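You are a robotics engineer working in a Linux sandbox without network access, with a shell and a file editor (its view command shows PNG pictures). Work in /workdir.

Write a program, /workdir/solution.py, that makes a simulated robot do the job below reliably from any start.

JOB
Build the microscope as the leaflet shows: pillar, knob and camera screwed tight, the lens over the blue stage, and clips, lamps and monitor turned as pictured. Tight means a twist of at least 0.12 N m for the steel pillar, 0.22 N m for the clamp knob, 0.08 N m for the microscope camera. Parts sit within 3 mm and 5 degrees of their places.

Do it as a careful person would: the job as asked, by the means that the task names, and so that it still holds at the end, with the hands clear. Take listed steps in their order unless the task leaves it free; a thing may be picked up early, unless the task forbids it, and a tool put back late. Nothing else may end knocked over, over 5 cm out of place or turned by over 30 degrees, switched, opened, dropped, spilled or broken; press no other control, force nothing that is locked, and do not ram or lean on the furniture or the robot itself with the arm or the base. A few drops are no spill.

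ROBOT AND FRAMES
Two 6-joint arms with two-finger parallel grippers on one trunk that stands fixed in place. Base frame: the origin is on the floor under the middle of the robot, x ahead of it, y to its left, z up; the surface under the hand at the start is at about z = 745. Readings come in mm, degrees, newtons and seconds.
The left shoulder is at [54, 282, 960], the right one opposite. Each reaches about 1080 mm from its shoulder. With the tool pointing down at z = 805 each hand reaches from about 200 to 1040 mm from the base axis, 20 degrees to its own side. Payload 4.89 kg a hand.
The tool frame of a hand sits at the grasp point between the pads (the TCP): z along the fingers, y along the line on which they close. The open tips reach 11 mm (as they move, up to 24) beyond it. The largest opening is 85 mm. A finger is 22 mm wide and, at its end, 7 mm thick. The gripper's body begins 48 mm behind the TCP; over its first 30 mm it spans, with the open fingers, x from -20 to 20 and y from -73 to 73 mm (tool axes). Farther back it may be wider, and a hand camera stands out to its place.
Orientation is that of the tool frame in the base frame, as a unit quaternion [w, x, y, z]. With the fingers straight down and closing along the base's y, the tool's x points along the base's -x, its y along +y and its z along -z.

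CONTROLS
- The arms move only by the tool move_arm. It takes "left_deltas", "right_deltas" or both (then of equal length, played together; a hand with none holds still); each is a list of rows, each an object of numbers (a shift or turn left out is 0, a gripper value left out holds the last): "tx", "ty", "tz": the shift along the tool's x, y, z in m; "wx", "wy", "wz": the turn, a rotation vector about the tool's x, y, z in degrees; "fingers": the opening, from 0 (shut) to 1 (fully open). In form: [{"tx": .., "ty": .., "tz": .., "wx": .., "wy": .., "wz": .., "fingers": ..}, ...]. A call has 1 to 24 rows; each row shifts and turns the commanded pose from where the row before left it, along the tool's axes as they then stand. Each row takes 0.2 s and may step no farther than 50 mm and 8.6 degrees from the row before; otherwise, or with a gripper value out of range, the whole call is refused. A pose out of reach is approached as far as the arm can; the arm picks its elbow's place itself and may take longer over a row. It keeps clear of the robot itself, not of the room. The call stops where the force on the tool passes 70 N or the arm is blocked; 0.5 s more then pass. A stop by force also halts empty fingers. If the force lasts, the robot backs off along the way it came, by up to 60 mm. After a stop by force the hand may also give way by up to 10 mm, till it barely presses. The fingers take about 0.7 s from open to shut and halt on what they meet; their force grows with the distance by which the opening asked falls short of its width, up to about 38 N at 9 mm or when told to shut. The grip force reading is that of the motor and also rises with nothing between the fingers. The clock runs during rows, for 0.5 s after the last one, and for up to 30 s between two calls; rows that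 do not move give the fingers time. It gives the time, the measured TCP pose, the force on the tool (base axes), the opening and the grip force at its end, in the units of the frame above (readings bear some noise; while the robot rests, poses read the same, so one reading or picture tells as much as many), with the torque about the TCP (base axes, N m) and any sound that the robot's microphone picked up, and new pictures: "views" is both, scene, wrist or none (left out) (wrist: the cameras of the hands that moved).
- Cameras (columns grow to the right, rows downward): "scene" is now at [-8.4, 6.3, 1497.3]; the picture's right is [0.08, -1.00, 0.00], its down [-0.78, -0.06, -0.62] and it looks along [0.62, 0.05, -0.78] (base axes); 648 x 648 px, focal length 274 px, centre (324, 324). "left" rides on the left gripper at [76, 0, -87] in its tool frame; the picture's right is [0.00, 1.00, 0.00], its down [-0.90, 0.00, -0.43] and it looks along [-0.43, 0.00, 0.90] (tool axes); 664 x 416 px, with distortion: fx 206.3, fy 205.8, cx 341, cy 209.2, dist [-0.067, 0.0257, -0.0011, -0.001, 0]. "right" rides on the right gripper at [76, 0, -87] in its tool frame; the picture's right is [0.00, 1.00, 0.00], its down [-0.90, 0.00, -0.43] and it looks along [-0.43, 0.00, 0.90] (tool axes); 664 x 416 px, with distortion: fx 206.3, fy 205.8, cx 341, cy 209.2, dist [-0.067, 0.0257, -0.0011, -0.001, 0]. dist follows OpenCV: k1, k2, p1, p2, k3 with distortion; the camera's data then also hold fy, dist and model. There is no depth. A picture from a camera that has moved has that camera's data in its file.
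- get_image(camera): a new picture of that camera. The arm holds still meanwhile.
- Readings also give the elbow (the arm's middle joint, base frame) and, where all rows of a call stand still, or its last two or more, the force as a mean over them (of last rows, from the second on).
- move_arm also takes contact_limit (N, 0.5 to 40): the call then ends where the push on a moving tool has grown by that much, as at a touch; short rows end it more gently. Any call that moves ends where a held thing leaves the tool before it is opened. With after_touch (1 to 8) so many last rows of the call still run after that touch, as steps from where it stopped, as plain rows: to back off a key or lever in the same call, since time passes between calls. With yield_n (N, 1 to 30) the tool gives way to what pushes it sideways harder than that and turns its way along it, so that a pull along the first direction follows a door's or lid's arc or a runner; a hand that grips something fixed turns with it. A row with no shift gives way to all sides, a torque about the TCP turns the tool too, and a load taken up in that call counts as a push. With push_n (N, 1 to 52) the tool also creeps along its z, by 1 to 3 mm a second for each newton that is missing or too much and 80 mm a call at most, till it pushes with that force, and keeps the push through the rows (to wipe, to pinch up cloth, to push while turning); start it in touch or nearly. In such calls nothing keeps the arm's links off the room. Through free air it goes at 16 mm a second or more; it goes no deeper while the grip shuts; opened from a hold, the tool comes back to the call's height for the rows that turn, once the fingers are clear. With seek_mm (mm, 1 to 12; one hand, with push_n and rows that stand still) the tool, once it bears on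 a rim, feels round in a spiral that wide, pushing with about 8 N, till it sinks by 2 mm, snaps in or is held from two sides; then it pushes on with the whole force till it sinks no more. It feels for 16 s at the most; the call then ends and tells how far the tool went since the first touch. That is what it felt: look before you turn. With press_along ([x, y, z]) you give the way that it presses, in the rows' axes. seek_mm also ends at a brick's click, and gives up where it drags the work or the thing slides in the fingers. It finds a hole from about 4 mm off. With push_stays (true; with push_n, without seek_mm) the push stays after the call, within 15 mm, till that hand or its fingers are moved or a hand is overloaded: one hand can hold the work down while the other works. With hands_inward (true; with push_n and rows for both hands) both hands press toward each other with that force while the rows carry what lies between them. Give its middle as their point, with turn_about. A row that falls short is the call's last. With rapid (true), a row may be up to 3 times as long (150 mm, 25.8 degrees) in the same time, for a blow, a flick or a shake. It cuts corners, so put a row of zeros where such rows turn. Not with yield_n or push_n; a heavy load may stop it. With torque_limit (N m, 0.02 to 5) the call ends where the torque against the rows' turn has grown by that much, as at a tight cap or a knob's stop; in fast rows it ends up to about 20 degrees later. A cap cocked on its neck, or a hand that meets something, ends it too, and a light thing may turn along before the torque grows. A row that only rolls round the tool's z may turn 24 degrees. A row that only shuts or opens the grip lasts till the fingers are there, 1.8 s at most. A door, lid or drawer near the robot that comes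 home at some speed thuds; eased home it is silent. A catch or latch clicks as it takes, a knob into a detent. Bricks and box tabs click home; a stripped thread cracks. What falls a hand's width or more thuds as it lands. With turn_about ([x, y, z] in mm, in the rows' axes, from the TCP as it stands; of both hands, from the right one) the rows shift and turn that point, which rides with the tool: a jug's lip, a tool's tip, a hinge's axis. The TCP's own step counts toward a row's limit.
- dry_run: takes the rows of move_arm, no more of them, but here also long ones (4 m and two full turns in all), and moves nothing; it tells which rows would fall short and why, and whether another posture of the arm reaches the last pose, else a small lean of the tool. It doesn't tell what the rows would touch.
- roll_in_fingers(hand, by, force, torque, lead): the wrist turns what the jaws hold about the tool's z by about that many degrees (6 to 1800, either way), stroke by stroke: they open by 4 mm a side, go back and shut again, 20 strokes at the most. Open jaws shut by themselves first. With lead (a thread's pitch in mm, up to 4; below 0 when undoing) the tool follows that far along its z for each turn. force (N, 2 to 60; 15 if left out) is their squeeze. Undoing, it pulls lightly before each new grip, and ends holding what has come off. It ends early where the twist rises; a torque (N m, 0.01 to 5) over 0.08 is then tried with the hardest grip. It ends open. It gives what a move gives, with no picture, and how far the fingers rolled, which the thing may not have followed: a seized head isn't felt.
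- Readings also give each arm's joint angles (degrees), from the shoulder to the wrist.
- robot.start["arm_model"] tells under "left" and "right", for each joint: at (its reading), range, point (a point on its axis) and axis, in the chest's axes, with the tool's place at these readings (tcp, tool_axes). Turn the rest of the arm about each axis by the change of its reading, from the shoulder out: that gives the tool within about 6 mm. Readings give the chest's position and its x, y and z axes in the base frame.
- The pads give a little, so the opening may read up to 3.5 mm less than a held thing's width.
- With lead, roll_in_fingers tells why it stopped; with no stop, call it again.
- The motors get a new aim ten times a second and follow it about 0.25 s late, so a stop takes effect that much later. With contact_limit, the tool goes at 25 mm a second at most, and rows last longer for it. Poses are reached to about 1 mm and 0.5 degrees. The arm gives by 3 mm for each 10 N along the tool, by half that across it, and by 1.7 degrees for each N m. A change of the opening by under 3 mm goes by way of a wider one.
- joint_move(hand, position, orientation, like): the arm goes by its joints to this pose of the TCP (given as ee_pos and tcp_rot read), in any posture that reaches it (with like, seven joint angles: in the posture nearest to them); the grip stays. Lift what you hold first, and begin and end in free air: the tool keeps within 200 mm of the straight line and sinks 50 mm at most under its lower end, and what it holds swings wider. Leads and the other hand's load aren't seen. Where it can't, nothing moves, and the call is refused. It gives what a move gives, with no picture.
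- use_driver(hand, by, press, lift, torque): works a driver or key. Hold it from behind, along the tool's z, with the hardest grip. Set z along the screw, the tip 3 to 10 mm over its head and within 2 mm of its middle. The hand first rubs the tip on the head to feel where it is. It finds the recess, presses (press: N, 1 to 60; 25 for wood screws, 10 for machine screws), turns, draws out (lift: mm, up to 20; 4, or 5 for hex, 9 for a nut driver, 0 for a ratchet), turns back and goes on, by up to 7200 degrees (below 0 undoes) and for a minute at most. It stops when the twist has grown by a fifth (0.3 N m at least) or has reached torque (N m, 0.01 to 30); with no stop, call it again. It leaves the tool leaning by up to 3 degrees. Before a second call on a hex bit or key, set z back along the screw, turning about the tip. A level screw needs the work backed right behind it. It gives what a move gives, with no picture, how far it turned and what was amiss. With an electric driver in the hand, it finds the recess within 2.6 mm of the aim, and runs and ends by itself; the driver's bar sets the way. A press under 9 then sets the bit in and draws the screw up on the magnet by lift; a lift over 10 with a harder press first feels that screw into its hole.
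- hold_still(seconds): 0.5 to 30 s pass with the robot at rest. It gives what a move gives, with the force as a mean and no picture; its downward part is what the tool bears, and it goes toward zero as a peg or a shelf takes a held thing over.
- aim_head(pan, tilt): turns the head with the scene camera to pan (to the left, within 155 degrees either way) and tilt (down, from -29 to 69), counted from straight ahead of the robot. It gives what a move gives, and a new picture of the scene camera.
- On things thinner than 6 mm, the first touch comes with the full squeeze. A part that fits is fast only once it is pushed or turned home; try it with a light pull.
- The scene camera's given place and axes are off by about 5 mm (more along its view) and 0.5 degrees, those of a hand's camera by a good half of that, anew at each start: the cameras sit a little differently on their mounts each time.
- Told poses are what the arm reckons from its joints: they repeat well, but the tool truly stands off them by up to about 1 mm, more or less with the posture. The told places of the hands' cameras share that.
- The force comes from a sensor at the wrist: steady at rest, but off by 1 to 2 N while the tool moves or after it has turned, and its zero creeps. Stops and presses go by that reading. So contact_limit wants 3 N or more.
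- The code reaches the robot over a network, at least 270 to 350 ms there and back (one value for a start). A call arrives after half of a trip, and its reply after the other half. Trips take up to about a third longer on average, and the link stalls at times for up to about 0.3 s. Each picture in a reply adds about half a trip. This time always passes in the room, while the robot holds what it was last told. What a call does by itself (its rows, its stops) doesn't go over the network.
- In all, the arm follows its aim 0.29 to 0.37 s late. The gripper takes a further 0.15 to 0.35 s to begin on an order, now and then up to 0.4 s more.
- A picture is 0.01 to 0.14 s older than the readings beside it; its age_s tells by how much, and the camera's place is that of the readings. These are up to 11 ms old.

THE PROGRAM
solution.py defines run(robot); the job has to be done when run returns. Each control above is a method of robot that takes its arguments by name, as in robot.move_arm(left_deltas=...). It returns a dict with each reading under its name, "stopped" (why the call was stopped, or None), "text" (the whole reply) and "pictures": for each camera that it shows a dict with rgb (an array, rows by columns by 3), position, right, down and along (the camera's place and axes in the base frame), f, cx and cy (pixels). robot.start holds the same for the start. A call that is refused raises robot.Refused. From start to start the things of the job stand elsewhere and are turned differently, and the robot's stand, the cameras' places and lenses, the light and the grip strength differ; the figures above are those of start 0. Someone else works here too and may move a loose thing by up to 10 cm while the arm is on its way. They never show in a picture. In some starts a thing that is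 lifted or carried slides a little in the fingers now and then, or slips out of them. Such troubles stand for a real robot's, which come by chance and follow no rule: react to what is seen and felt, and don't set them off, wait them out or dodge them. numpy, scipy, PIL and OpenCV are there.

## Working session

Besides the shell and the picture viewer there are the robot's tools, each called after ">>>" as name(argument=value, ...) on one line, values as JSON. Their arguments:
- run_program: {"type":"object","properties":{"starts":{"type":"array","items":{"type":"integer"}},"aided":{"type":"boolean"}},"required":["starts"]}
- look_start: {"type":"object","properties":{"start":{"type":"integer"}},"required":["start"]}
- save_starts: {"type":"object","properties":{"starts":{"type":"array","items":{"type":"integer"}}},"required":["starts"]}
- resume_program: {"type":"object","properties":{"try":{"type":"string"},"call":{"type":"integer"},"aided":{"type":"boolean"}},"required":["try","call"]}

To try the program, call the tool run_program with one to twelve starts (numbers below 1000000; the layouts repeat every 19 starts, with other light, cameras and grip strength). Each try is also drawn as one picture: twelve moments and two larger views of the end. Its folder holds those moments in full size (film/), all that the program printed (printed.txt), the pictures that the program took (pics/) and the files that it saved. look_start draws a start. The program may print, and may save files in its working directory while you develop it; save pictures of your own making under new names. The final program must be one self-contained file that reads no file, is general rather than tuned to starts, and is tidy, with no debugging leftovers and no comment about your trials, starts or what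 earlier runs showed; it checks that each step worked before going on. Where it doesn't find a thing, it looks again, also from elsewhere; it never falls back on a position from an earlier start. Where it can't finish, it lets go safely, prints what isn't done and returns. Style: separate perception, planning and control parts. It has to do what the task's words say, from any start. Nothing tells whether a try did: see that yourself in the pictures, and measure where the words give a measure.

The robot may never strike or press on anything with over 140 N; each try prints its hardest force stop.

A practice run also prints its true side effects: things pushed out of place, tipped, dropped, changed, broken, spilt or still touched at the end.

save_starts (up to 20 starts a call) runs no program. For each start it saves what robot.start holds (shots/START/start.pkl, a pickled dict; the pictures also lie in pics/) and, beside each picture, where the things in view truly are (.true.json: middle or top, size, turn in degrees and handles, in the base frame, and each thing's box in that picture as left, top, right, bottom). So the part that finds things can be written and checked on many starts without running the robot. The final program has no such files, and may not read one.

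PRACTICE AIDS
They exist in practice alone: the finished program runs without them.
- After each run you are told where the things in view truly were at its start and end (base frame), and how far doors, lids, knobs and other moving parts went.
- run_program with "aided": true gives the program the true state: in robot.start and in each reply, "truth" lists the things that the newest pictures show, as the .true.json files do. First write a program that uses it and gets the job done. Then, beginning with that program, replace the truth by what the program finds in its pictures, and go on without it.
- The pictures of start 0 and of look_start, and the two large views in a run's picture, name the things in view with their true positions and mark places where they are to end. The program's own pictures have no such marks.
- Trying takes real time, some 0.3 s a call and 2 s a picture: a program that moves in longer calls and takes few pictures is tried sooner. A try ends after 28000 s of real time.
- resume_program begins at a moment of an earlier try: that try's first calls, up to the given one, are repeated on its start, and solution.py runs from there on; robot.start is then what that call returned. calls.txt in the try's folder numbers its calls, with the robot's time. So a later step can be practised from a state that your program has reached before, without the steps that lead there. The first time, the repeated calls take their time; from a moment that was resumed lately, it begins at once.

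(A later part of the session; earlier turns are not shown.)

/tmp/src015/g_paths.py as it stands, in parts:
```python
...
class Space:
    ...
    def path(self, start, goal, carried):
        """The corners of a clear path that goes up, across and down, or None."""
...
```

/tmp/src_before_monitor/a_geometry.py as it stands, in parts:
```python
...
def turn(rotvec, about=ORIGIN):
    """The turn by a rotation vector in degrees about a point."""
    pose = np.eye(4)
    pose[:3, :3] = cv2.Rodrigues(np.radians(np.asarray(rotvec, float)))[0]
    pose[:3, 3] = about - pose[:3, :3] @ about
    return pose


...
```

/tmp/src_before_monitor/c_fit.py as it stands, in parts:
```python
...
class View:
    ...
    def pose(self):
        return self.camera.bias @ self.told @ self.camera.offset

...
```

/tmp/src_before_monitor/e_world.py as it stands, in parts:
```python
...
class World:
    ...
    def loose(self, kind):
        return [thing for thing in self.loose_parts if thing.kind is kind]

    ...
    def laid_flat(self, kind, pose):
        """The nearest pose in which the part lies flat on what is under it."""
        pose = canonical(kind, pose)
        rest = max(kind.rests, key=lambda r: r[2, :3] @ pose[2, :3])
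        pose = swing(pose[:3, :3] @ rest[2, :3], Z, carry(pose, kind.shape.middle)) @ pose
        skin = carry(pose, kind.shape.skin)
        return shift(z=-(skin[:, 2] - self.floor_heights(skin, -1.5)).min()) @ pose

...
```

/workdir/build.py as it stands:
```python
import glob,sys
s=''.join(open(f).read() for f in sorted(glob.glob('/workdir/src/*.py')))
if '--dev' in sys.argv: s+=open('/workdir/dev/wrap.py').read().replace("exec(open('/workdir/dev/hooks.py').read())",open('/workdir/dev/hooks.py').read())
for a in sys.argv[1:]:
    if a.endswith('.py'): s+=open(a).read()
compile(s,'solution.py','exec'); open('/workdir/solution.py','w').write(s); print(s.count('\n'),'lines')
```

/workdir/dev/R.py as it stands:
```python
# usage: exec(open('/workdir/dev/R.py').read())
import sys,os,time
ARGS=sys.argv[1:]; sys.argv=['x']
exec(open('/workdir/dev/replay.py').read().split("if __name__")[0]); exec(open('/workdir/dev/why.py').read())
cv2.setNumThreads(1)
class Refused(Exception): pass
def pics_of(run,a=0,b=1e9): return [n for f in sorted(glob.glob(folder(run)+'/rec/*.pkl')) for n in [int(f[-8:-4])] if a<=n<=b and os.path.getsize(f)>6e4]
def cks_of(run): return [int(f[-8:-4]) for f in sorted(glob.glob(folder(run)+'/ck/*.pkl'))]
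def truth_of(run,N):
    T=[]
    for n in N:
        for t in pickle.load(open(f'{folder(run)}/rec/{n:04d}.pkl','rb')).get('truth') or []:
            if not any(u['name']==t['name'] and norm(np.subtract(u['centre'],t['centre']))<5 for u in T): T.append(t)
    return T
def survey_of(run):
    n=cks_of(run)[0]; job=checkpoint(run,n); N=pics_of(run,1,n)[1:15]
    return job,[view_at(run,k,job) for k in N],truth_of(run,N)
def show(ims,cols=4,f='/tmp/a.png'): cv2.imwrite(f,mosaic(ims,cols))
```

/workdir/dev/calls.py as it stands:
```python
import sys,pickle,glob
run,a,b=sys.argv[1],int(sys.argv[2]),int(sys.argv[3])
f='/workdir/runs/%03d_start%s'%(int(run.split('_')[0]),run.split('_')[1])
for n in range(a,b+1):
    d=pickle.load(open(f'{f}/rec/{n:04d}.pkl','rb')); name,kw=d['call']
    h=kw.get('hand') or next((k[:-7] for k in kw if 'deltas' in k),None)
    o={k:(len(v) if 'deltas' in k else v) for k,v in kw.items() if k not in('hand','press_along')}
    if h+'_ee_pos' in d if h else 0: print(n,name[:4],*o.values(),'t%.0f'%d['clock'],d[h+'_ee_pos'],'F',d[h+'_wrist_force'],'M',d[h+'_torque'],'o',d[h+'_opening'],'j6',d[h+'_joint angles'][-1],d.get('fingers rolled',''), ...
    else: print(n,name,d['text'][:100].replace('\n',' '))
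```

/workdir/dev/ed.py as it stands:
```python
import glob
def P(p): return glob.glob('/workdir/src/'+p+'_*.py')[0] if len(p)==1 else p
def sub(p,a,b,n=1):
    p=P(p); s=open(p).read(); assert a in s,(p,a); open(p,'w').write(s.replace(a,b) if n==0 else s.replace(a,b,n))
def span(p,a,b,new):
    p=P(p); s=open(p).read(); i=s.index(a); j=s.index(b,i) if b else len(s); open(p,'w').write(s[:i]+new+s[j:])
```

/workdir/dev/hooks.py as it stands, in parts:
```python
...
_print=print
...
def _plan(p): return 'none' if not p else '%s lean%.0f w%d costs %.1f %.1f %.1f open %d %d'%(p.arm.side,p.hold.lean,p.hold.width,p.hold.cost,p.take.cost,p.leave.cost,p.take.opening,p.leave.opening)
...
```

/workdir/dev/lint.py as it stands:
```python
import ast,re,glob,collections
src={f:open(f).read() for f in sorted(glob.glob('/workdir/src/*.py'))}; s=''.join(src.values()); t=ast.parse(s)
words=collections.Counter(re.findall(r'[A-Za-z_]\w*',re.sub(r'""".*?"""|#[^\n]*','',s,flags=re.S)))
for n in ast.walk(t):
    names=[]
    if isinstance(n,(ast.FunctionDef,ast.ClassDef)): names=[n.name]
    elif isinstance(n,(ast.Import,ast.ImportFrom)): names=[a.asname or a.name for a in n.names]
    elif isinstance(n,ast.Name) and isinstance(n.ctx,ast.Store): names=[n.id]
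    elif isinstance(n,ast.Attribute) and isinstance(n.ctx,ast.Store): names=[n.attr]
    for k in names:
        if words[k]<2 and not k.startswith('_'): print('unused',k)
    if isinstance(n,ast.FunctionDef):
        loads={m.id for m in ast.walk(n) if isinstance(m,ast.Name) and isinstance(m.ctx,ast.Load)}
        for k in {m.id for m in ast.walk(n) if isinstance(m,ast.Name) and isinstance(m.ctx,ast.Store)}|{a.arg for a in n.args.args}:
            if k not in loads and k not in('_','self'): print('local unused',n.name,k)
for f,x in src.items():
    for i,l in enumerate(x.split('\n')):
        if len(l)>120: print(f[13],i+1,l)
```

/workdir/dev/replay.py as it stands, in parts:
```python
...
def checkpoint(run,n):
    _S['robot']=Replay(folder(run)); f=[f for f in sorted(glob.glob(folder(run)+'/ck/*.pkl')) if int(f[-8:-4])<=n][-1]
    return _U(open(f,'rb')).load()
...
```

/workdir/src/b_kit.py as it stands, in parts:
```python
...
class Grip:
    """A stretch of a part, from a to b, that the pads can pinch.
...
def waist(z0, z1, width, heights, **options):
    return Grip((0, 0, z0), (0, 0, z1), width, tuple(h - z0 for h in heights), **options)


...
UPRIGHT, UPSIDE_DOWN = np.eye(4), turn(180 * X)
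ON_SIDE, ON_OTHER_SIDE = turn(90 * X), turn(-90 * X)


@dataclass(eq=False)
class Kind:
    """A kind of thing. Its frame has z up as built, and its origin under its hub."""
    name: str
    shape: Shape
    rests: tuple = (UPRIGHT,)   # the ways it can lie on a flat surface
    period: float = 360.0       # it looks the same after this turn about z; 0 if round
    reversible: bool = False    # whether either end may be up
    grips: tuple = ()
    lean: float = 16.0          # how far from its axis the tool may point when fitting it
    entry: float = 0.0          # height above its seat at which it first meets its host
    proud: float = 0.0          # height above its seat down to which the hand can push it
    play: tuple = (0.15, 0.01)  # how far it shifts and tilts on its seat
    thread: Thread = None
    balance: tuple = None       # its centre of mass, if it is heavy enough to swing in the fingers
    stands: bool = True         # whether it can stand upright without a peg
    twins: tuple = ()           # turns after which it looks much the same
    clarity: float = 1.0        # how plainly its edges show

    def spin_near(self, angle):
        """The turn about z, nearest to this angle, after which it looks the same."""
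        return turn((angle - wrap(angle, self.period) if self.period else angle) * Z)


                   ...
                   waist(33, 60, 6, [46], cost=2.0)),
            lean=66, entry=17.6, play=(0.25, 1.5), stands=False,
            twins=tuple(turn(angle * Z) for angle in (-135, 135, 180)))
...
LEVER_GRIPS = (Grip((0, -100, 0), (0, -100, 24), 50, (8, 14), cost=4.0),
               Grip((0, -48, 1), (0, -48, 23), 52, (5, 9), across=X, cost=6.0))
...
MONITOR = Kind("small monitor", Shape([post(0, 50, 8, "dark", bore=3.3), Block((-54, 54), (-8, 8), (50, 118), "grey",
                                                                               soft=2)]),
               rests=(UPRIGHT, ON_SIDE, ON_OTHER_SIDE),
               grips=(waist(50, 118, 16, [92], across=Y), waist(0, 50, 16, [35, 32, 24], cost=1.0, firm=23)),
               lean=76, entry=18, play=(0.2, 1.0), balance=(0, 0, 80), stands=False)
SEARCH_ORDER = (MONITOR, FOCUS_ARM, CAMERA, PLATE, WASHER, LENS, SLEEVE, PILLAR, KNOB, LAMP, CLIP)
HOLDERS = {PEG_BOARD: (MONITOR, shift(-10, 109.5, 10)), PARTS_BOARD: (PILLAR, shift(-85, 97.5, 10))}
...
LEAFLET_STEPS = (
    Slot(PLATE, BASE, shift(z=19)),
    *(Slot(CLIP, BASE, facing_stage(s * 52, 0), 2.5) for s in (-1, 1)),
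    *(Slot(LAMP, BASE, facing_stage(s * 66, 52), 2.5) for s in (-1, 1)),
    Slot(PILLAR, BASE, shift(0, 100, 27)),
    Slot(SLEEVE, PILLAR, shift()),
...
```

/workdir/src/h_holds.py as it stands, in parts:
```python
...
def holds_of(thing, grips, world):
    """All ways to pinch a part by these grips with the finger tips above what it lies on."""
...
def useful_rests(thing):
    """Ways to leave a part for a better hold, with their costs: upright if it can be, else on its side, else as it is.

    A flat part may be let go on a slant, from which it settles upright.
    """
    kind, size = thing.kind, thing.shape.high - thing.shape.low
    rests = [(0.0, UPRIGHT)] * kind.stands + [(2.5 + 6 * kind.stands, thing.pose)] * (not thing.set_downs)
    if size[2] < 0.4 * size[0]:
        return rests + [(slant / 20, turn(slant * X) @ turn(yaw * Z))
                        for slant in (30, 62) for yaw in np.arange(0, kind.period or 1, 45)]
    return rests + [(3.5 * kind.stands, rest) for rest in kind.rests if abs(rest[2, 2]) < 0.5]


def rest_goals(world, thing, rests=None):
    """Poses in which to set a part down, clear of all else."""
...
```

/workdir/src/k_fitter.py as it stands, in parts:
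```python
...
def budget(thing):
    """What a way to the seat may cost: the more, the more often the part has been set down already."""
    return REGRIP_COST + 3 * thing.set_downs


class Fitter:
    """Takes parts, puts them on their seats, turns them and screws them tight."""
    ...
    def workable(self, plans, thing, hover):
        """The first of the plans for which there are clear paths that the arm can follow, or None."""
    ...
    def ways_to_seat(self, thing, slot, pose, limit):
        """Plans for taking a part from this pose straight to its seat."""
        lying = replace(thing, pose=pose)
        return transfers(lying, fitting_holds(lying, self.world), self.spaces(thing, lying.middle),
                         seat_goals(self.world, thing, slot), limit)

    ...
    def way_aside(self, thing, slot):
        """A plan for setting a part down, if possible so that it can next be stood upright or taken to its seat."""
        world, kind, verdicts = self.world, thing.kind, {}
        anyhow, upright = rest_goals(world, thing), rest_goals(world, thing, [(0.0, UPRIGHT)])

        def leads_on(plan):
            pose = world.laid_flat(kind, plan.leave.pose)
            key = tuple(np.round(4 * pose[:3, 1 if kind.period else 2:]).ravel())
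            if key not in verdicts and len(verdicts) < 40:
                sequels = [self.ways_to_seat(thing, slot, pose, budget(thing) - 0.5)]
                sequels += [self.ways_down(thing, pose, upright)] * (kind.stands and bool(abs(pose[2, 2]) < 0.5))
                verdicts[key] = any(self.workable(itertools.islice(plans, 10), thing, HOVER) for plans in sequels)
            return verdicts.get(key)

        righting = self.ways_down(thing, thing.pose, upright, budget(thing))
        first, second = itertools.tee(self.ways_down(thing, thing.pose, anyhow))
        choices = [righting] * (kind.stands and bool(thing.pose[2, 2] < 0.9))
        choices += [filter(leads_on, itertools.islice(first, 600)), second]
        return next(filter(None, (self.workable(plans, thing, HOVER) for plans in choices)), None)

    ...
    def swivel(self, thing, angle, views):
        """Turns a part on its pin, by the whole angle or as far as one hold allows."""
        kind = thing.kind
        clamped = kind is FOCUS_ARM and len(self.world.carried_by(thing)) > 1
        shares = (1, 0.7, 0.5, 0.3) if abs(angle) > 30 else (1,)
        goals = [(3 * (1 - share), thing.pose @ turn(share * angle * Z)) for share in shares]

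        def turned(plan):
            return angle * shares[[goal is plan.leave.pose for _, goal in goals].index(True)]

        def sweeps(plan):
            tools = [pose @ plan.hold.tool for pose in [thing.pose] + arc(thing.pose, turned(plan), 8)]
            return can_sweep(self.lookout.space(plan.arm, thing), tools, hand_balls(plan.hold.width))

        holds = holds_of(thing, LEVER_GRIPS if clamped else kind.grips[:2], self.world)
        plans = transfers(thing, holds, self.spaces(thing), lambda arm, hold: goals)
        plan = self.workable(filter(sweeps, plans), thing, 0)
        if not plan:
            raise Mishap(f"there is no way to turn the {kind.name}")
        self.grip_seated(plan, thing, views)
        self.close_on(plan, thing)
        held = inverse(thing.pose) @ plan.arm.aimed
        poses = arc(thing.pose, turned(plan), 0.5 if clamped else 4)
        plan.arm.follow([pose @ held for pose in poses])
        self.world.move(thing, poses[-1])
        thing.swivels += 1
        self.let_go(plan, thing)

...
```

```bash
cd /workdir; cat src/e_*.py
```

```text
# ======================================================================================
# Perception: what stands where
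# ======================================================================================

FLOOR_PLAY = np.array([16, 16, 0.001, 0.001, 0.001, 20])
LEVEL_PLAY = np.array([8, 8, 0.3, 0.01, 0.01, 15])
FREE_PLAY = np.array([8, 8, 6, 25, 25, 20])
BASE_PLAY = np.array([6, 6, 0.3, 0.001, 0.001, 4])
KEPT_PLAY = np.diag([0.2, 0.1, 0.03, 0.1, 0.3, 4])
SWINGS = np.diag([0, 0, 0, 0, 10, 12])[4:]
WIDE_SEARCH = (7, 5, 4, 3, 2, 1.5)
WIDEST_SEARCH = (14, 10) + WIDE_SEARCH
POSSIBLE, CERTAIN = 0.22, 0.42      # scores of a thing's likeness


@dataclass(eq=False)
class Thing(Body):
    kind: Kind = None
    slot: Slot = None       # where it is built in
    score: float = 0.0      # how well the last views of it agreed with its pose
    proven: bool = False    # whether it has been seen on its seat
    tight: bool = False
    set_downs: int = 0
    swivels: int = 0
    mishaps: int = 0

    def at(self, pose):
        return Body(self.shape, pose)

    def seated_play(self, rise, yaw):
        aside, tilt = self.kind.play
        return np.array([aside, aside, rise, tilt, tilt, yaw * bool(self.kind.period)])


def thing_of(kind, pose):
    return Thing(kind.shape, pose, kind)


def canonical(kind, pose):
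    """Among the poses that look the same, the one whose z and y axes point most nearly up."""
    if kind.reversible and pose[2, 2] < 0:
        pose = pose @ turn(180 * X, kind.shape.middle * Z)
    if abs(pose[2, 2]) < 0.999:
        pose = pose @ kind.spin_near(heading(pose[2, :2]) - 90)
    return pose


def rocked(body):
    """The body's pose, tipped either way about its two level main axes so that its ends move by a finger's width."""
    spread = (body.skin() - body.middle) * [1, 1, 0]
    return [turn(sign * axis * min(25, 550 / np.abs(np.cross(axis, spread)).max()), body.middle) @ body.pose
            for axis in np.linalg.eigh(spread.T @ spread)[1].T[1:] for sign in (-1, 1)]


def visible_share(body, view, others):
    return view.sees(carry(body.pose, thinned(body.shape.skin, 23)), others).mean()


def best_views(body, views, others, count=4):
    near = sorted(views, key=lambda view: norm(view.eye - body.middle))[:3 * count]
    worth = {view: (visible_share(body, view, others) / max(norm(view.eye - body.middle), 170)) ** 2 for view in near}
    best = sorted(near, key=worth.get, reverse=True)[:count]
    return [view for view in best if worth[view] >= 0.12 * worth[best[0]]]


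def colour_at(view, colour, points, others):
    """How well those of the points that the view sees show a colour, from 0 to 1."""
    return sample(colours_of(view)[colour], view.project(points)[None])[0][view.sees(points, others)] / 255


def colour_match(body, views, others):
    """How well the visible parts of a body show their colours."""
    matches = []
    for solid, skin in zip(body.shape.solids, body.shape.skins):
        if solid.colour:
            points = thinned(skin, 24)
            points = carry(body.pose, points + 2.5 * unit(skin.mean(0) - points))
            seen = [colour_at(view, solid.colour, points, others) for view in views]
            matches.append(max(np.concatenate(seen + [[0.4] * 2]).mean(), 0.3 if solid.colour == "steel" else 0.05))
    return float(np.exp(np.log(matches).mean()))


def resemblance(kind, body, views, others):
    return agreement(body, views, others) / kind.clarity * np.sqrt(colour_match(body, views, others))


def screen_faces_backward(monitor, views, others):
    """Whether the side of the monitor that should be its dark screen looks like its white back."""
    vote = 0.0
    for view in views:
        side = unit(view.eye - monitor.middle) @ monitor.pose[:3, 1]
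        face = [(x, 8.5 * np.sign(side), z) for x in range(-40, 41, 10) for z in (72, 84, 96)]
        vote += side * abs(side) * (colour_at(view, "white", carry(monitor.pose, face), others) - 0.2).sum()
    return vote < 0


class World:
    """The table in its corner of the room, and the things on it."""

    def __init__(self, overview):
        learn_table_colour([overview])
        rough = candidates(TABLE, Evidence([overview], (100, -900), (1250, 900), 8), [0], 1)[0][1]
        pose = fit(Body(TABLE.shape, rough), [overview], FLOOR_PLAY).pose
        self.table = thing_of(TABLE, frame(pose[:3, 0] * np.sign(pose[0, 0]), Z, [*pose[:2, 3], TABLE_HEIGHT]))
        self.things = [thing_of(BASE, self.table.pose)]

    def all_of(self, *kinds):
        return [thing for thing in self.things if thing.kind in kinds]

    @property
    def base(self):
        return self.all_of(BASE)[0]

    @property
    def boards(self):
        return self.all_of(*HOLDERS)

    @property
    def floors(self):
        return [self.table] + self.all_of(BASE, *HOLDERS)

    @property
    def assembly(self):
        return [self.base] + [thing for thing in self.things if thing.slot]

    @property
    def loose_parts(self):
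        return [thing for thing in self.things if thing.kind.grips and not thing.slot]

    def loose(self, kind):
        return [thing for thing in self.loose_parts if thing.kind is kind]

    def missing(self):
        """The kinds of the parts whose places are not known."""
        kinds = [slot.kind for slot in LEAFLET_STEPS]
        return [kind for kind in SEARCH_ORDER for _ in range(kinds.count(kind) - len(self.all_of(kind)))]

    def built_in(self, slot):
        return next((thing for thing in self.things if thing.slot is slot), None)

    def seat(self, slot):
        """Where a slot's part belongs, given where its host is."""
        host = self.all_of(slot.host)[0].pose
        return (host if slot.host.period else frame(self.base.pose[:3, 0], Z, host[:3, 3])) @ slot.seat

    def around(self, thing, reach=160):
        return [other for other in self.things
                if other is not thing and norm(other.middle - thing.middle) < reach + other.shape.reach]

    def screens(self, thing):
        """The things that may hide this one."""
        return [other for other in self.around(thing) if other.kind not in HOLDERS]

    def table_area(self):
        skin = self.table.skin()
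        return skin.min(0) - 30, skin.max(0) + 10

    def floor_heights(self, points, grown=0.0):
        """The height of the table, board, rail or base under each point."""
        heights = np.full(len(points), TABLE_HEIGHT)
        for floor in self.floors:
            for solid in (solid for solid in floor.shape.solids if isinstance(solid, Block)):
                pose = floor.pose @ solid.pose
                over = (np.abs(carry(inverse(pose), points)[:, :2]) < solid.half[:2] + grown).all(1)
                heights[over] = np.maximum(heights[over], pose[2, 3] + solid.half[2])
        return heights

    def laid_flat(self, kind, pose):
        """The nearest pose in which the part lies flat on what is under it."""
        pose = canonical(kind, pose)
        rest = max(kind.rests, key=lambda r: r[2, :3] @ pose[2, :3])
        pose = swing(pose[:3, :3] @ rest[2, :3], Z, carry(pose, kind.shape.middle)) @ pose
        skin = carry(pose, kind.shape.skin)
        return shift(z=-(skin[:, 2] - self.floor_heights(skin, -1.5)).min()) @ pose

    def likeness(self, thing, pose, views, others):
        """How much the views look like this part at this pose; nothing if another thing is already there."""
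        body, core = thing.at(pose), carry(pose, thing.shape.core)
        if any(np.mean(other.distance(core) < 0) > 0.25 for other in self.around(thing)):
            return 0.0
        shown = min(1, sum(visible_share(body, view, others) for view in views) / min(len(views) * 0.6, 1.5))
        return np.sqrt(shown) * resemblance(thing.kind, body, views, others)

    def may_lean(self, thing, others):
        skin = thing.skin()
        return np.ptp(self.floor_heights(skin, 4)) > 2 or any(other.distance(skin).min() < 3 for other in others)

    def recognise(self, thing, views):
        """Fits a loose part where it is thought to be, and scores it. It lies flat unless the views show it to lean."""
        kind, others = thing.kind, self.screens(thing)
        views = best_views(thing, views, others)

        def fits_from(pose):
            level = fit(thing.at(pose), views, LEVEL_PLAY, others, searches=WIDE_SEARCH[:2])
            free = fit(level, views, FREE_PLAY, others, searches=WIDE_SEARCH[1:])
            flat = fit(thing.at(self.laid_flat(kind, free.pose)), views, LEVEL_PLAY, others, searches=WIDE_SEARCH[2:])
            leans = np.ptp((free.skin() - flat.skin())[:, 2]) > 7 and self.may_lean(flat, others)
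            doubts = (flat, 0), (free, 0.03 if leans else 0.12)
            return [(self.likeness(thing, body.pose, views, others) - doubt + 0.02 * (body.pose[2, 2] > 0.7), body.pose)
                    for body, doubt in doubts]

        def improve(starts):
            before = thing.score
            for score, pose in itertools.chain(*[fits_from(start) for start in starts]):
                if score > thing.score:
                    thing.score, thing.pose = score, canonical(kind, pose)
            return thing.score > before + 0.02

        thing.score = 0.0
        improve([thing.pose])
        for _ in range(3):
            starts = [thing.pose @ twin for twin in kind.twins]
            starts += rocked(thing) if self.may_lean(thing, others) else []
            if thing.score < 0.6 * POSSIBLE or not improve(starts):
                break
        if kind is MONITOR and screen_faces_backward(thing, views, others):
            thing.pose = thing.pose @ turn(180 * Z)
        return thing

    def guesses(self, kind, evidence):
        """Rough poses for a part: on its peg, on the table or what lies on it, and fallen on the built-in focus arm."""
        for board in self.boards:
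            if HOLDERS[board.kind][0] is kind:
                yield from (board.pose @ turn(angle * Z) @ HOLDERS[board.kind][1] for angle in (0, 180))
        ranked = candidates(kind, evidence, (0, 10, 19), 7 + len(kind.rests))
        yield from (pose for rough, pose in ranked if rough > 0.5 * ranked[0][0])
        for perch in (thing for thing in self.all_of(FOCUS_ARM) if thing.slot):
            aloft = Evidence(evidence.views, perch.middle - 110, perch.middle + 110, 2.5, self.carried_by(perch)[1:])
            yield from (pose for _, pose in candidates(kind, aloft, [perch.middle[2] + 4 - TABLE_HEIGHT], 3))

    def find(self, kind, evidence, refuted):
        """The likeliest part of this kind among what the evidence leaves unexplained, or None."""
        tried = []
        for pose in self.guesses(kind, evidence):
            tried.append(self.recognise(thing_of(kind, pose), evidence.views))
            if any(guess.kind is kind and norm(guess.middle - tried[-1].middle) < 12 for guess in refuted):
                tried[-1].score *= 0.6
            if tried[-1].score > CERTAIN + 0.05:
                break
        return max((thing for thing in tried if thing.score > POSSIBLE), key=lambda thing: thing.score, default=None)

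    def take_stock(self, views, refuted=()):
        """Adds those of the missing parts that the views seem to show, and gives them."""
        found, evidence = [], None
        for kind in self.missing():
            if evidence is None or found and kind in (PILLAR, KNOB, CLIP):
                known = [Body(t.shape.fittings, t.pose) if t in self.floors else t for t in self.things]
                evidence = Evidence(views, *self.table_area(), 2.5, known)
            thing = self.find(kind, evidence, refuted)
            if thing:
                self.things.append(thing)
                found.append(thing)
                self.turn_board_to(thing)
        return found

    def turn_board_to(self, thing):
        """A board looks alike both ways round, but for the part that stands on its peg."""
        for board in self.boards:
            kind, peg = HOLDERS[board.kind]
            turned = board.pose @ turn(180 * Z)
            if kind is thing.kind and gap(turned @ peg, thing.pose)[0] < gap(board.pose @ peg, thing.pose)[0]:
                board.pose = turned

    def read_overview(self, view):
        """Forgets the loose parts, and roughly places leaflet, base and boards by a picture of the head's camera."""
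        evidence = Evidence([view], *self.table_area(), 5)
        leaflet, base = (fit(Body(kind.shape.slab, candidates(kind, evidence, [0], 1)[0][1]), [view], FLOOR_PLAY)
                         for kind in (LEAFLET, BASE))
        self.things = [thing_of(LEAFLET, leaflet.pose), *self.assembly]
        if len(self.assembly) == 1:
            self.base.pose = base.pose
        for _, pose in candidates(PEG_BOARD, evidence, [0], 12):
            if len(self.boards) < len(HOLDERS) and all(gap(pose, board.pose)[0] > 220 for board in self.boards):
                self.things.append(thing_of(PEG_BOARD, pose))

    def sharpen(self, thing, views):
        """Tells by nearer views just where a large thing is and, of a board, which one it is."""
        views = views if thing is self.table else best_views(thing, views, ())
        fits = {kind: fit(Body(kind.shape.slab, thing.pose), views, FLOOR_PLAY, searches=WIDEST_SEARCH)
                for kind in (HOLDERS if thing.kind in HOLDERS else [thing.kind])}
        thing.kind = max(fits, key=lambda kind: agreement(fits[kind], views))
        thing.shape = thing.kind.shape
        self.move(thing, fits[thing.kind].pose)

    def locate_base(self, views):
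        """Finds the base within a hand's width of where it was thought to be, by its outline and then by its pins."""
        base, play, poses = self.base, np.array([3, 3, 2, 0.01, 0.01, 1]), []
        shifts = [shift(x, y) for x, y in itertools.product(range(-90, 91, 30), repeat=2) if np.hypot(x, y) < 100]
        starts = [aside @ turn(yaw * Z, base.middle) @ base.pose for aside in shifts for yaw in (0, 90)]
        slabs = [fit(Body(base.shape.slab, pose), views, FLOOR_PLAY, searches=WIDEST_SEARCH) for pose in starts]
        for slab in sorted(slabs, key=lambda body: -agreement(body, views, slack=2.5)):
            if len(poses) < 30 and all(max(gap(slab.pose, pose)) > 3 for pose in poses):
                poses += [slab.pose, turn(180 * Z, slab.middle) @ slab.pose]

        def likeness(pose):
            self.move(base, pose)
            bodies = [Body(base.shape.fittings, pose), Body(base.shape.slab, pose), *self.assembly[1:]]
            return sum(agreement(fit(body, views, play), views) for body in bodies)

        self.move(base, max(poses, key=likeness))

    def carried_by(self, host):
        """A part of the assembly with all that is built on it."""
        return [host] + [rider for thing in self.things if thing.slot and thing.slot.host is host.kind
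                         for rider in self.carried_by(thing)]

    def move(self, host, pose):
        motion = pose @ inverse(host.pose)
        for thing in self.carried_by(host):
            thing.pose = motion @ thing.pose

    def confirm(self, thing, views):
        """Refits a loose part without turning it over, and scores it by the newest view."""
        others = self.screens(thing)
        play = LEVEL_PLAY * [1, 1, 1, 1, 1, bool(thing.kind.period) or abs(thing.pose[2, 2]) < 0.9]
        thing.pose = fit(thing, views, play, others).pose
        shown = visible_share(thing, views[-1], others) > 0.4
        thing.score = agreement(thing, views[-1:] if shown else views, others, slack=1.8) / thing.kind.clarity

    def track(self, thing, views):
        """Refits a part of the assembly, and before it those that it stands on."""
        if thing.slot:
            self.track(self.all_of(thing.slot.host)[0], views)
        group = self.carried_by(thing)
        others = [other for other in self.screens(thing) if other not in group]
        play, searches = (thing.seated_play(0.1, 3), (4, 3, 2, 1.5)) if thing.slot else (BASE_PLAY, WIDE_SEARCH)
        self.move(thing, motion_to_fit(group, views, play, others, thing.pose, searches) @ thing.pose)
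        thing.score = agreement(thing, views, self.screens(thing)) / thing.kind.clarity

    def track_seated(self, thing, views):
        """Fits a part that should be on its seat, but may be turned, stand too high or lie askew."""
        others, group = self.screens(thing), self.carried_by(thing)
        host = self.all_of(thing.slot.host)[0]
        on_host = inverse(host.pose) @ thing.pose
        self.things = [other for other in self.things if other not in group]
        self.track(host, views)
        self.things += group
        starts = [host.pose @ on_host @ turn(yaw * Z) for yaw in ((0, -20, 20, -40, 40) if thing.kind.period else (0,))]
        starts.append(frame(starts[0][:3, 0], Z, [*self.seat(thing.slot)[:2, 3], starts[0][2, 3]]))
        fits = [fit(thing.at(pose), views, thing.seated_play(0.8, 12), others, pose, WIDE_SEARCH) for pose in starts]
        seated = max(fits, key=lambda body: agreement(body, views, others))
        beside = [shift(*carry(turn(bearing * Z), (6, 0, 2))) @ starts[0] for bearing in range(0, 360, 60)]
        beside *= bool(agreement(seated, views, others) < CERTAIN + 0.15)
        askew = [fit(thing.at(pose), views, FREE_PLAY / 3, others, searches=WIDE_SEARCH)
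                 for pose in [seated.pose] + beside]
        best = max([seated] + askew, key=lambda body: agreement(body, views, others) + 0.12 * (body is seated))
        thing.score = resemblance(thing.kind, best, views, others)
        self.move(thing, best.pose)

    def gone_from(self, view):
        """The loose parts that this view would show plainly if they were still in their places."""
        gone = []
        for thing in self.loose_parts:
            others = self.screens(thing)
            if 90 < norm(thing.middle - view.eye) < 330 and visible_share(thing, view, others) > 0.85:
                refitted = fit(thing, [view], LEVEL_PLAY / 4, others)
                if agreement(refitted, [view], others) < POSSIBLE * thing.kind.clarity:
                    gone.append(thing)
        return gone


def pose_in_hand(load, grip, view):
    """Where a held part is: just where it was gripped, unless the view shows that it slid. Sets its score.

    One view hardly tells distance, so only slides downward and across the line of sight are tried.
    """
    axis, end, hand = load.pose[:3, :3] @ grip.axis, carry(load.pose, grip.a), view.hand.pose
    pinch = end + axis * np.clip((carry(hand, 12 * Z) - end) @ axis, 0, grip.length)
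    axes = frame(np.cross(hand[:3, 1], axis), axis, pinch)
    down, across = (np.r_[5 * unit(way @ axes[:3, :3] * [1, 0, 1]), ORIGIN]
                    for way in (-Z, np.cross(pinch - view.eye, hand[:3, 1])))
    kept, swings = (KEPT_PLAY, SWINGS) if load.kind.period else (KEPT_PLAY[:-1], SWINGS[:-1])

    def slid(step, way):
        start = load.at(axes @ twist(step) @ inverse(axes) @ load.pose)
        return fit(start, [view], np.vstack([kept, swings, way]), axes=axes, searches=WIDE_SEARCH)

    def merit(body):
        moved = carry(body.pose @ inverse(load.pose), pinch) - pinch
        swung = angle_between(body.pose[:3, :3] @ grip.axis, axis)
        oddness = 0.025 * norm(moved * [1, 1, 0.2 if moved[2] < 0 else 1]) + 0.012 * swung
        return agreement(body, [view]) - min(oddness, 0.15)

    best = fit(load, [view], kept, axes=axes, searches=(3, 2, 1.5))
    for scales in ((0.1, 1, -1), (2, -2, 3, -3, 4.5, -4.5)):
        tried = [slid(scale * step, way) for scale in scales
                 for step, way in ((down, down), (across, across), *((spin, across) for spin in swings))]
        best = max([best] + tried, key=lambda body: merit(body) + 0.04 * (body is best))
        load.score = agreement(best, [view]) / load.kind.clarity
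        if load.score > CERTAIN:
            break
    return best.pose
```

```bash
cd /workdir; cp /tmp/src_before_monitor/{b,h}_* src/; cat > /tmp/ed1.py <<'EOF'
import sys; sys.path.insert(0,'/workdir/dev')
from ed import *
sub('b','''    stands: bool = True         # whether it can stand upright without a peg''','''    stands: tuple = (UPRIGHT,)  # the ways it stands without a peg in which it is easy to take for fitting''')
sub('b','''lean=66, entry=17.6, play=(0.25, 1.5), stands=False,''','''lean=66, entry=17.6, play=(0.25, 1.5), stands=(),''')
sub('b','''ON_SIDE, ON_OTHER_SIDE = turn(90 * X), turn(-90 * X)
''','''ON_SIDE, ON_OTHER_SIDE = turn(90 * X), turn(-90 * X)
ON_ENDS = turn(90 * Y), turn(-90 * Y)
''')
span('b','''               rests=(UPRIGHT, ON_SIDE, ON_OTHER_SIDE),
               grips=(waist(50, 118''','SEARCH_ORDER =','''               rests=(UPRIGHT, ON_SIDE, ON_OTHER_SIDE, *ON_ENDS),
               grips=(waist(50, 118, 16, [92], across=Y),
                      *(Grip((0, 0, 84), (end, 0, 84), width, (26, 34), across, 1.0)
                        for width, across in ((16, Y), (68, Z)) for end in (-54, 54))),
               lean=61, entry=18, play=(0.2, 1.0), balance=(0, 0, 80), stands=ON_ENDS)
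''')
sub('h','''    rests = [(0.0, UPRIGHT)] * kind.stands + [(2.5 + 6 * kind.stands, thing.pose)] * (not thing.set_downs)
''','''    rests = [(0.0, stand) for stand in kind.stands] + [(8.5 if kind.stands else 2.5, thing.pose)] * (not thing.set_downs)
''')
sub('h','(3.5 * kind.stands, rest)','(3.5 if kind.stands else 0.0, rest)')
sub('k','''        anyhow, upright = rest_goals(world, thing), rest_goals(world, thing, [(0.0, UPRIGHT)])
''','''        anyhow, upright = rest_goals(world, thing), rest_goals(world, thing, [(0.0, stand) for stand in kind.stands])
''')
sub('k','(kind.stands and bool(abs(pose[2, 2]) < 0.5))','bool(kind.stands and abs(pose[2, 2]) < 0.5)')
sub('k','(kind.stands and bool(thing.pose[2, 2] < 0.9))','bool(kind.stands and all(stand[2] @ thing.pose[2] < 0.9 for stand in kind.stands))')
sub('k','holds = holds_of(thing, LEVER_GRIPS if clamped else kind.grips[:2], self.world)','holds = holds_of(thing, LEVER_GRIPS if clamped else kind.grips[:2], self.world)')
EOF
python3 /tmp/ed1.py; python3 build.py --dev; sed -n 178,190p src/b_kit.py
cat > /tmp/t1.py <<'EOF'
exec(open('/workdir/dev/R.py').read())
Fitter.in_reach=lambda *a: True
for n in (844,872,907):
    job=checkpoint('23_79',n); th=job.world.loose(MONITOR)[0]; F=job.fitter; slot=LEAFLET_STEPS[-1]
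    _print(n,th.set_downs); th.set_downs=0
    for k in range(4):
        t0=time.time()
        plan=F.workable(F.ways_to_seat(th,slot,th.pose,budget(th)),th,34)
        if plan: _print('  seat',_plan(plan)); break
        plan=F.way_aside(th,slot)
        if not plan: _print('  none'); break
        th.pose=job.world.laid_flat(MONITOR,plan.leave.pose); th.set_downs+=1
        _print('  aside',_plan(plan),th.middle,th.pose[2,:3],round(time.time()-t0,1))
EOF
OMP_NUM_THREADS=1 python3 /tmp/t1.py 2>&1 | cut -c1-220
```

```text
2679 lines
              entry=5.5, proud=2.5, thread=Thread(0.8, 0.12, press=16),
              twins=tuple(turn(spin, 26 * Z) for spin in (90 * X, -90 * X, 90 * Y, -90 * Y, 180 * X)))
MONITOR = Kind("small monitor", Shape([post(0, 50, 8, "dark", bore=3.3), Block((-54, 54), (-8, 8), (50, 118), "grey",
                                                                               soft=2)]),
               rests=(UPRIGHT, ON_SIDE, ON_OTHER_SIDE, *ON_ENDS),
               grips=(waist(50, 118, 16, [92], across=Y),
                      *(Grip((0, 0, 84), (end, 0, 84), width, (26, 34), across, 1.0)
                        for width, across in ((16, Y), (68, Z)) for end in (-54, 54))),
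               lean=61, entry=18, play=(0.2, 1.0), balance=(0, 0, 80), stands=ON_ENDS)
SEARCH_ORDER = (MONITOR, FOCUS_ARM, CAMERA, PLATE, WASHER, LENS, SLEEVE, PILLAR, KNOB, LAMP, CLIP)
HOLDERS = {PEG_BOARD: (MONITOR, shift(-10, 109.5, 10)), PARTS_BOARD: (PILLAR, shift(-85, 97.5, 10))}


844 0
   0 plan none 0.0s
   0 plan none 0.8s
   0 plan right lean45 w16 costs 1.1 0.0 0.0 open 28 28 0.3s
   0 plan left lean90 w68 costs 2.6 0.6 0.0 open 80 80 1.9s
  aside left lean90 w68 costs 2.6 0.6 0.0 open 80 80 [570.4 301.  809. ] [ 1. -0.  0.] 2.9
   0 plan right lean45 w16 costs 1.1 0.0 0.0 open 28 28 0.3s
  seat right lean45 w16 costs 1.1 0.0 0.0 open 28 28
872 1
   0 plan none 0.0s
   0 plan left lean90 w68 costs 2.1 0.3 0.0 open 80 80 0.6s
  aside left lean90 w68 costs 2.1 0.3 0.0 open 80 80 [710.4 521.  799. ] [-1.  0.  0.] 0.7
   0 plan left lean45 w16 costs 1.1 0.0 0.0 open 28 28 0.2s
  seat left lean45 w16 costs 1.1 0.0 0.0 open 28 28
907 2
   0 plan none 0.0s
   0 plan left lean90 w68 costs 2.6 0.0 0.0 open 80 80 0.4s
  aside left lean90 w68 costs 2.6 0.0 0.0 open 80 80 [770.4 441.  799. ] [1. 0. 0.] 0.6
   0 plan left lean45 w16 costs 1.1 0.0 0.0 open 28 28 0.4s
  seat left lean45 w16 costs 1.1 0.0 0.0 open 28 28
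```

```bash
cd /workdir; echo /workdir/runs/023_start79/ck/0844.pkl > dev/resume.txt; python3 build.py --dev; python3 dev/lint.py; grep -n "^ *84[3-6] " runs/023_start79/calls.txt | cut -c1-150; df -h /workdir | tail -1; du -sh runs
```

```text
2679 lines
unused run
h 198     rests = [(0.0, stand) for stand in kind.stands] + [(8.5 if kind.stands else 2.5, thing.pose)] * (not thing.set_downs)
843:843 2470.9 s move_arm
844:844 2472.2 s move_arm
845:845 2474.7 s dry_run
846:846 2480.1 s move_arm
/dev/vda        252G  8.8G   73G  11% /
7.3G	runs
```

```bash
cd /workdir; cat > /tmp/ed1.py <<'EOF'
import sys; sys.path.insert(0,'/workdir/dev')
from ed import *
sub('h','''    rests = [(0.0, stand) for stand in kind.stands] + [(8.5 if kind.stands else 2.5, thing.pose)] * (not thing.set_downs)
''','''    rests = [(0.0, stand) for stand in kind.stands]
    rests += [(8.5 if kind.stands else 2.5, thing.pose)] * (not thing.set_downs)
''')
EOF
python3 /tmp/ed1.py; python3 build.py --dev; python3 dev/lint.py; python3 dev/calls.py 23_79 843 846 | cut -c1-100; grep -n "stand\[2\]" src/k_*.py
```

```text
2680 lines
unused run
843 move 4 t2471 [668.5, 173.7, 1021.2] F [0.2, -0.8, -0.4] M [0.15, 0.03, 0.0] o 24.0 j6 90.0  
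844 move 1 wrist t2472 [668.5, 173.8, 1021.2] F [-0.1, -1.0, -0.6] M [0.15, -0.01, -0.01] o 24.0 j6 
845 dry_run every row is in reach
846 move 22 t2480 [630.6, 203.6, 850.9] F [-0.5, -1.1, -0.2] M [0.22, -0.06, -0.07] o 24.0 j6 38.2  
83:        choices = [righting] * bool(kind.stands and all(stand[2] @ thing.pose[2] < 0.9 for stand in kind.stands))
```

```bash
cd /workdir; cat > /tmp/ed1.py <<'EOF'
import sys; sys.path.insert(0,'/workdir/dev')
from ed import *
sub('k','''        choices = [righting] * bool(kind.stands and all(stand[2] @ thing.pose[2] < 0.9 for stand in kind.stands))
''','''        fallen = kind.stands and all(stand[2, :3] @ thing.pose[2, :3] < 0.9 for stand in kind.stands)
        choices = [righting] * bool(fallen)
''')
EOF
python3 /tmp/ed1.py; python3 build.py --dev; python3 dev/lint.py
```

```text
2681 lines
unused run
```

>>> resume_program(try="023_start79", call=844, aided=true)

```text
start 79: the program ran to its end; ended at 3154 s after 221 calls; force stops 0; side effects: none; picture: runs/024_start79/film.png
truly, at the start (base frame, mm): microscope base middle [592.0, 87.0, 764.0], turned -92.0 degrees; stage plate middle [470.0, 420.0, 766.0], turned -90.0 degrees; stage clip middle [759.0, 329.0, 754.0], turned -46.0 degrees; spot lamp middle [365.0, 326.0, 753.0], turned -5.0 degrees; stage clip middle [474.0, 222.0, 754.0], turned -83.0 degrees; spot lamp middle [576.0, 533.0, 753.0], turned 143.0 degrees; spacer sleeve middle [416.0, -99.0, 800.0], turned -129.0 degrees; focus arm middle [404.0, -262.0, 775.0], turned -71.0 degrees; brass washer middle [470.0, 315.0, 764.0], turned -90.0 degrees; zoom lens middle [770.0, -336.0, 791.0], turned -62.0 degrees; small monitor middle [672.0, 375.0, 814.0], turned -90.0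 degrees; steel pillar middle [629.0, -132.0, 828.0], turned -90.0 degrees; clamp knob middle [447.0, 7.0, 754.0], turned 16.0 degrees; microscope camera middle [545.0, -296.0, 778.0], turned -178.0 degrees; parts board middle [532.0, -217.0, 756.0], turned -90.0 degrees; peg board middle [563.0, 365.0, 759.0], turned -90.0 degrees
truly, at the end (base frame, mm): microscope base middle [592.0, 87.0, 764.0], turned -92.0 degrees; stage plate middle [567.0, 88.0, 767.0], turned -131.0 degrees; stage clip middle [566.0, 50.0, 773.0], turned 89.0 degrees; spot lamp middle [612.0, 140.0, 803.0], turned -129.0 degrees; stage clip middle [569.0, 125.0, 773.0], turned -93.0 degrees; spot lamp middle [608.0, 33.0, 803.0], turned 125.0 degrees; spacer sleeve middle [667.0, 84.0, 817.0], turned 155.0 degrees; focus arm middle [614.0, 57.0, 881.0], turned -93.0 degrees; brass washer middle [668.0, 84.0, 903.0], turned -119.0 degrees; zoom lens middle [569.0, 90.0, 870.0], turned -46.0 degrees; small monitor middle [663.0, 6.0, 935.0], turned -92.0 degrees; clamp knob middle [667.0, 84.0, 914.0], turned -16.0 degrees; microscope camera middle [568.0, 90.0, 934.0], turned -165.0 degrees; parts board middle [532.0, -217.0, 756.0], turned -90.0 degrees; peg board middle [562.0, 365.0, 759.0], turned -90.0 degrees
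END calls 1066 pictures 44 real 733 cpu 148 mem 257
```

```bash
cd /workdir; grep -v "plan none\|track\|confirm\|pinch" runs/024_start79/trace.txt | cut -c1-140 | head -70; sed -n 190,216p src/b_kit.py; cat dev/yaws.py
```

```text
 844 ==  small monitor cpu1
 851 examine  small monitor sc0.73 tilt96 err[ 0.8  1.4 -0.7] truetilt96
 856 plan right lean45 w16 costs 1.1 0.0 0.0 open 28 28 0.4s
 860 plan left lean90 w68 costs 2.4 0.6 0.0 open 80 80 2.3s
 871 set down
 876   in hand 0.60 [-0.4 -0.1 -0.6 -0.5 0.2 0.3]
 878   touch 3.3 short [-1.7 -0.2  2.2]
 880 ==  small monitor cpu7
 888 examine  small monitor sc0.67 tilt90 err[ 1.2  0.6 -0.4] truetilt90
 890 plan left lean60 w16 costs 0.8 0.0 0.0 open 28 28 0.2s
 905   in hand 0.58 [-1.5 0.2 0.9 -0.1 0.9 0.2]
 915 !! Mishap: the base was not where it had been seen.
 916 ==  small monitor cpu41
 916 UNLOAD
 921   in hand 0.73 [-2. -0.1 1.3 -0.1 2.7 0. ]
 931 !! Mishap: the base was not where it had been seen.
 932 ==  small monitor cpu75
 932 UNLOAD
 937   in hand 0.72 [-0. -0. -0. 0.2 -0.1 -0.1]
 947 !! Mishap: the base was not where it had been seen.
 948 ==  small monitor cpu98
 948 UNLOAD
 953   in hand 0.71 [ 0. -0.1 0.1 -0.2 0.1 0.1]
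 963 !! Mishap: the base was not where it had been seen.
 964 ==  small monitor cpu129
 964 UNLOAD
 965 set down
 970   in hand 0.57 [ 0. 0. 0.1 0.1 0.1 -0.1]
 972   touch 3.8 short [ 0.4 -0.3  0.9]
 974 ==  small monitor cpu130
 981 examine  small monitor sc0.61 tilt90 err[ 0.1  1.4 -0.4] truetilt90
 983 plan left lean30 w16 costs 1.5 0.0 0.0 open 28 28 0.2s
 999   in hand 0.62 [-2.3 -0.1 3.9 -0.8 1.8 1.5]
1001   in hand 0.58 [ 0.1 0.2 0.1 0.2 0. -0.4]
1003   touch 18.6 short [-1.7  1.2  2.4]
1004   SEEK [  1.    3.  -19.8]
1004 lowered -2.2 force [-0.6  0.6  3.5]
1016 seated  small monitor sc0.60 tilt0 err[ 1.   0.5 -2.1] truetilt0 dyaw0.5 off seat [ 0.1 0.1 -0. 0.4 -0.1 1.6]
1023 seated  stage clip sc0.35 tilt0 err[ 0.3  1.3 -0.5] truetilt0 dyaw-0.2 off seat [-0.1 -0. -0.3 -0.1 -0.1 -1. ]
1030 seated  stage clip sc0.45 tilt0 err[ 0.9  1.5 -1.5] truetilt0 dyaw-1.2 off seat [ 0.1 0. -1.2 -0. 0.1 0. ]
1040 seated  spot lamp sc0.68 tilt3 err[ 1.   1.  -1.4] truetilt3 dyaw-0.8 off seat [ 0.4 0.4 -0.9 2.5 -2.1 0.9]
1049 seated  spot lamp sc0.63 tilt3 err[ 1.1  0.3 -1.9] truetilt3 dyaw-1.2 off seat [ 0.4 -0.2 -1.1 -1.5 -2.2 -2.4]
1056 seated  focus arm sc0.44 tilt0 err[0.5 0.2 0.2] truetilt0 dyaw0.0 off seat [ 0.5 -0.9 -0.5 -0. -0. -0.8]
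1063 seated  small monitor sc0.51 tilt1 err[ 1.   0.4 -1.4] truetilt0 dyaw0.6 off seat [ 0.1 0.1 0.3 0.3 -0.4 1.6]
1065 !! END calls 1066 pictures 44 real 733 cpu 148 mem 257

@dataclass(eq=False)
class Slot:
    """A place in the microscope: a seat in the frame of a host. `slack` is the turn allowed, if the turn matters."""
    kind: Kind
    host: Kind
    seat: np.ndarray
    slack: float = None


def facing_stage(x, y):
    return shift(x, y, 19) @ turn(heading((-x, -y)) * Z)


SAG = 1.5   # how much lower than its hub the focus arm hangs on average while it is not clamped
LEAFLET_STEPS = (
    Slot(PLATE, BASE, shift(z=19)),
    *(Slot(CLIP, BASE, facing_stage(s * 52, 0), 2.5) for s in (-1, 1)),
    *(Slot(LAMP, BASE, facing_stage(s * 66, 52), 2.5) for s in (-1, 1)),
    Slot(PILLAR, BASE, shift(0, 100, 27)),
    Slot(SLEEVE, PILLAR, shift()),
    Slot(FOCUS_ARM, PILLAR, shift(z=90), 0.9),
    Slot(WASHER, FOCUS_ARM, shift(z=40 + SAG)),
    Slot(KNOB, FOCUS_ARM, shift(z=43)),
    Slot(LENS, FOCUS_ARM, shift(0, -100, -37.5)),
    Slot(CAMERA, LENS, shift(z=87.5)),
    Slot(MONITOR, FOCUS_ARM, shift(78.5, 0, 13.8), 2.5))
exec(open('/workdir/dev/R.py').read())
for run in ARGS:
    L=open(folder(run)+'/trace.txt').read().split('\n')
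    a=[int(l[:4]) for l in L if ' roll ' in l][0]
    ev=[(int(l[:4]),l[5:].split('[')[0][:24]) for l in L if any(k in l for k in(' roll ','swivel','twist')) and int(l[:4])>=a]
    last={};out=[]
    for n in pics_of(run,a):
        T=pickle.load(open(f'{folder(run)}/rec/{n:04d}.pkl','rb')).get('truth') or []
        ch=[]
        for t in T:
            k=t['name'].split()[-1]
            if k in('pillar','knob','camera','lens','arm','washer') and t['centre'][2]>835:
                if last.get(k)!=t['yaw']: ch.append('%s %s'%(k,t['yaw']))
                last[k]=t['yaw']
        if ch: out.append((n,'<'+', '.join(ch)+'>'))
    _print(run,'; '.join('%d %s'%e for e in sorted(ev+out)))
_print(T[0])
```

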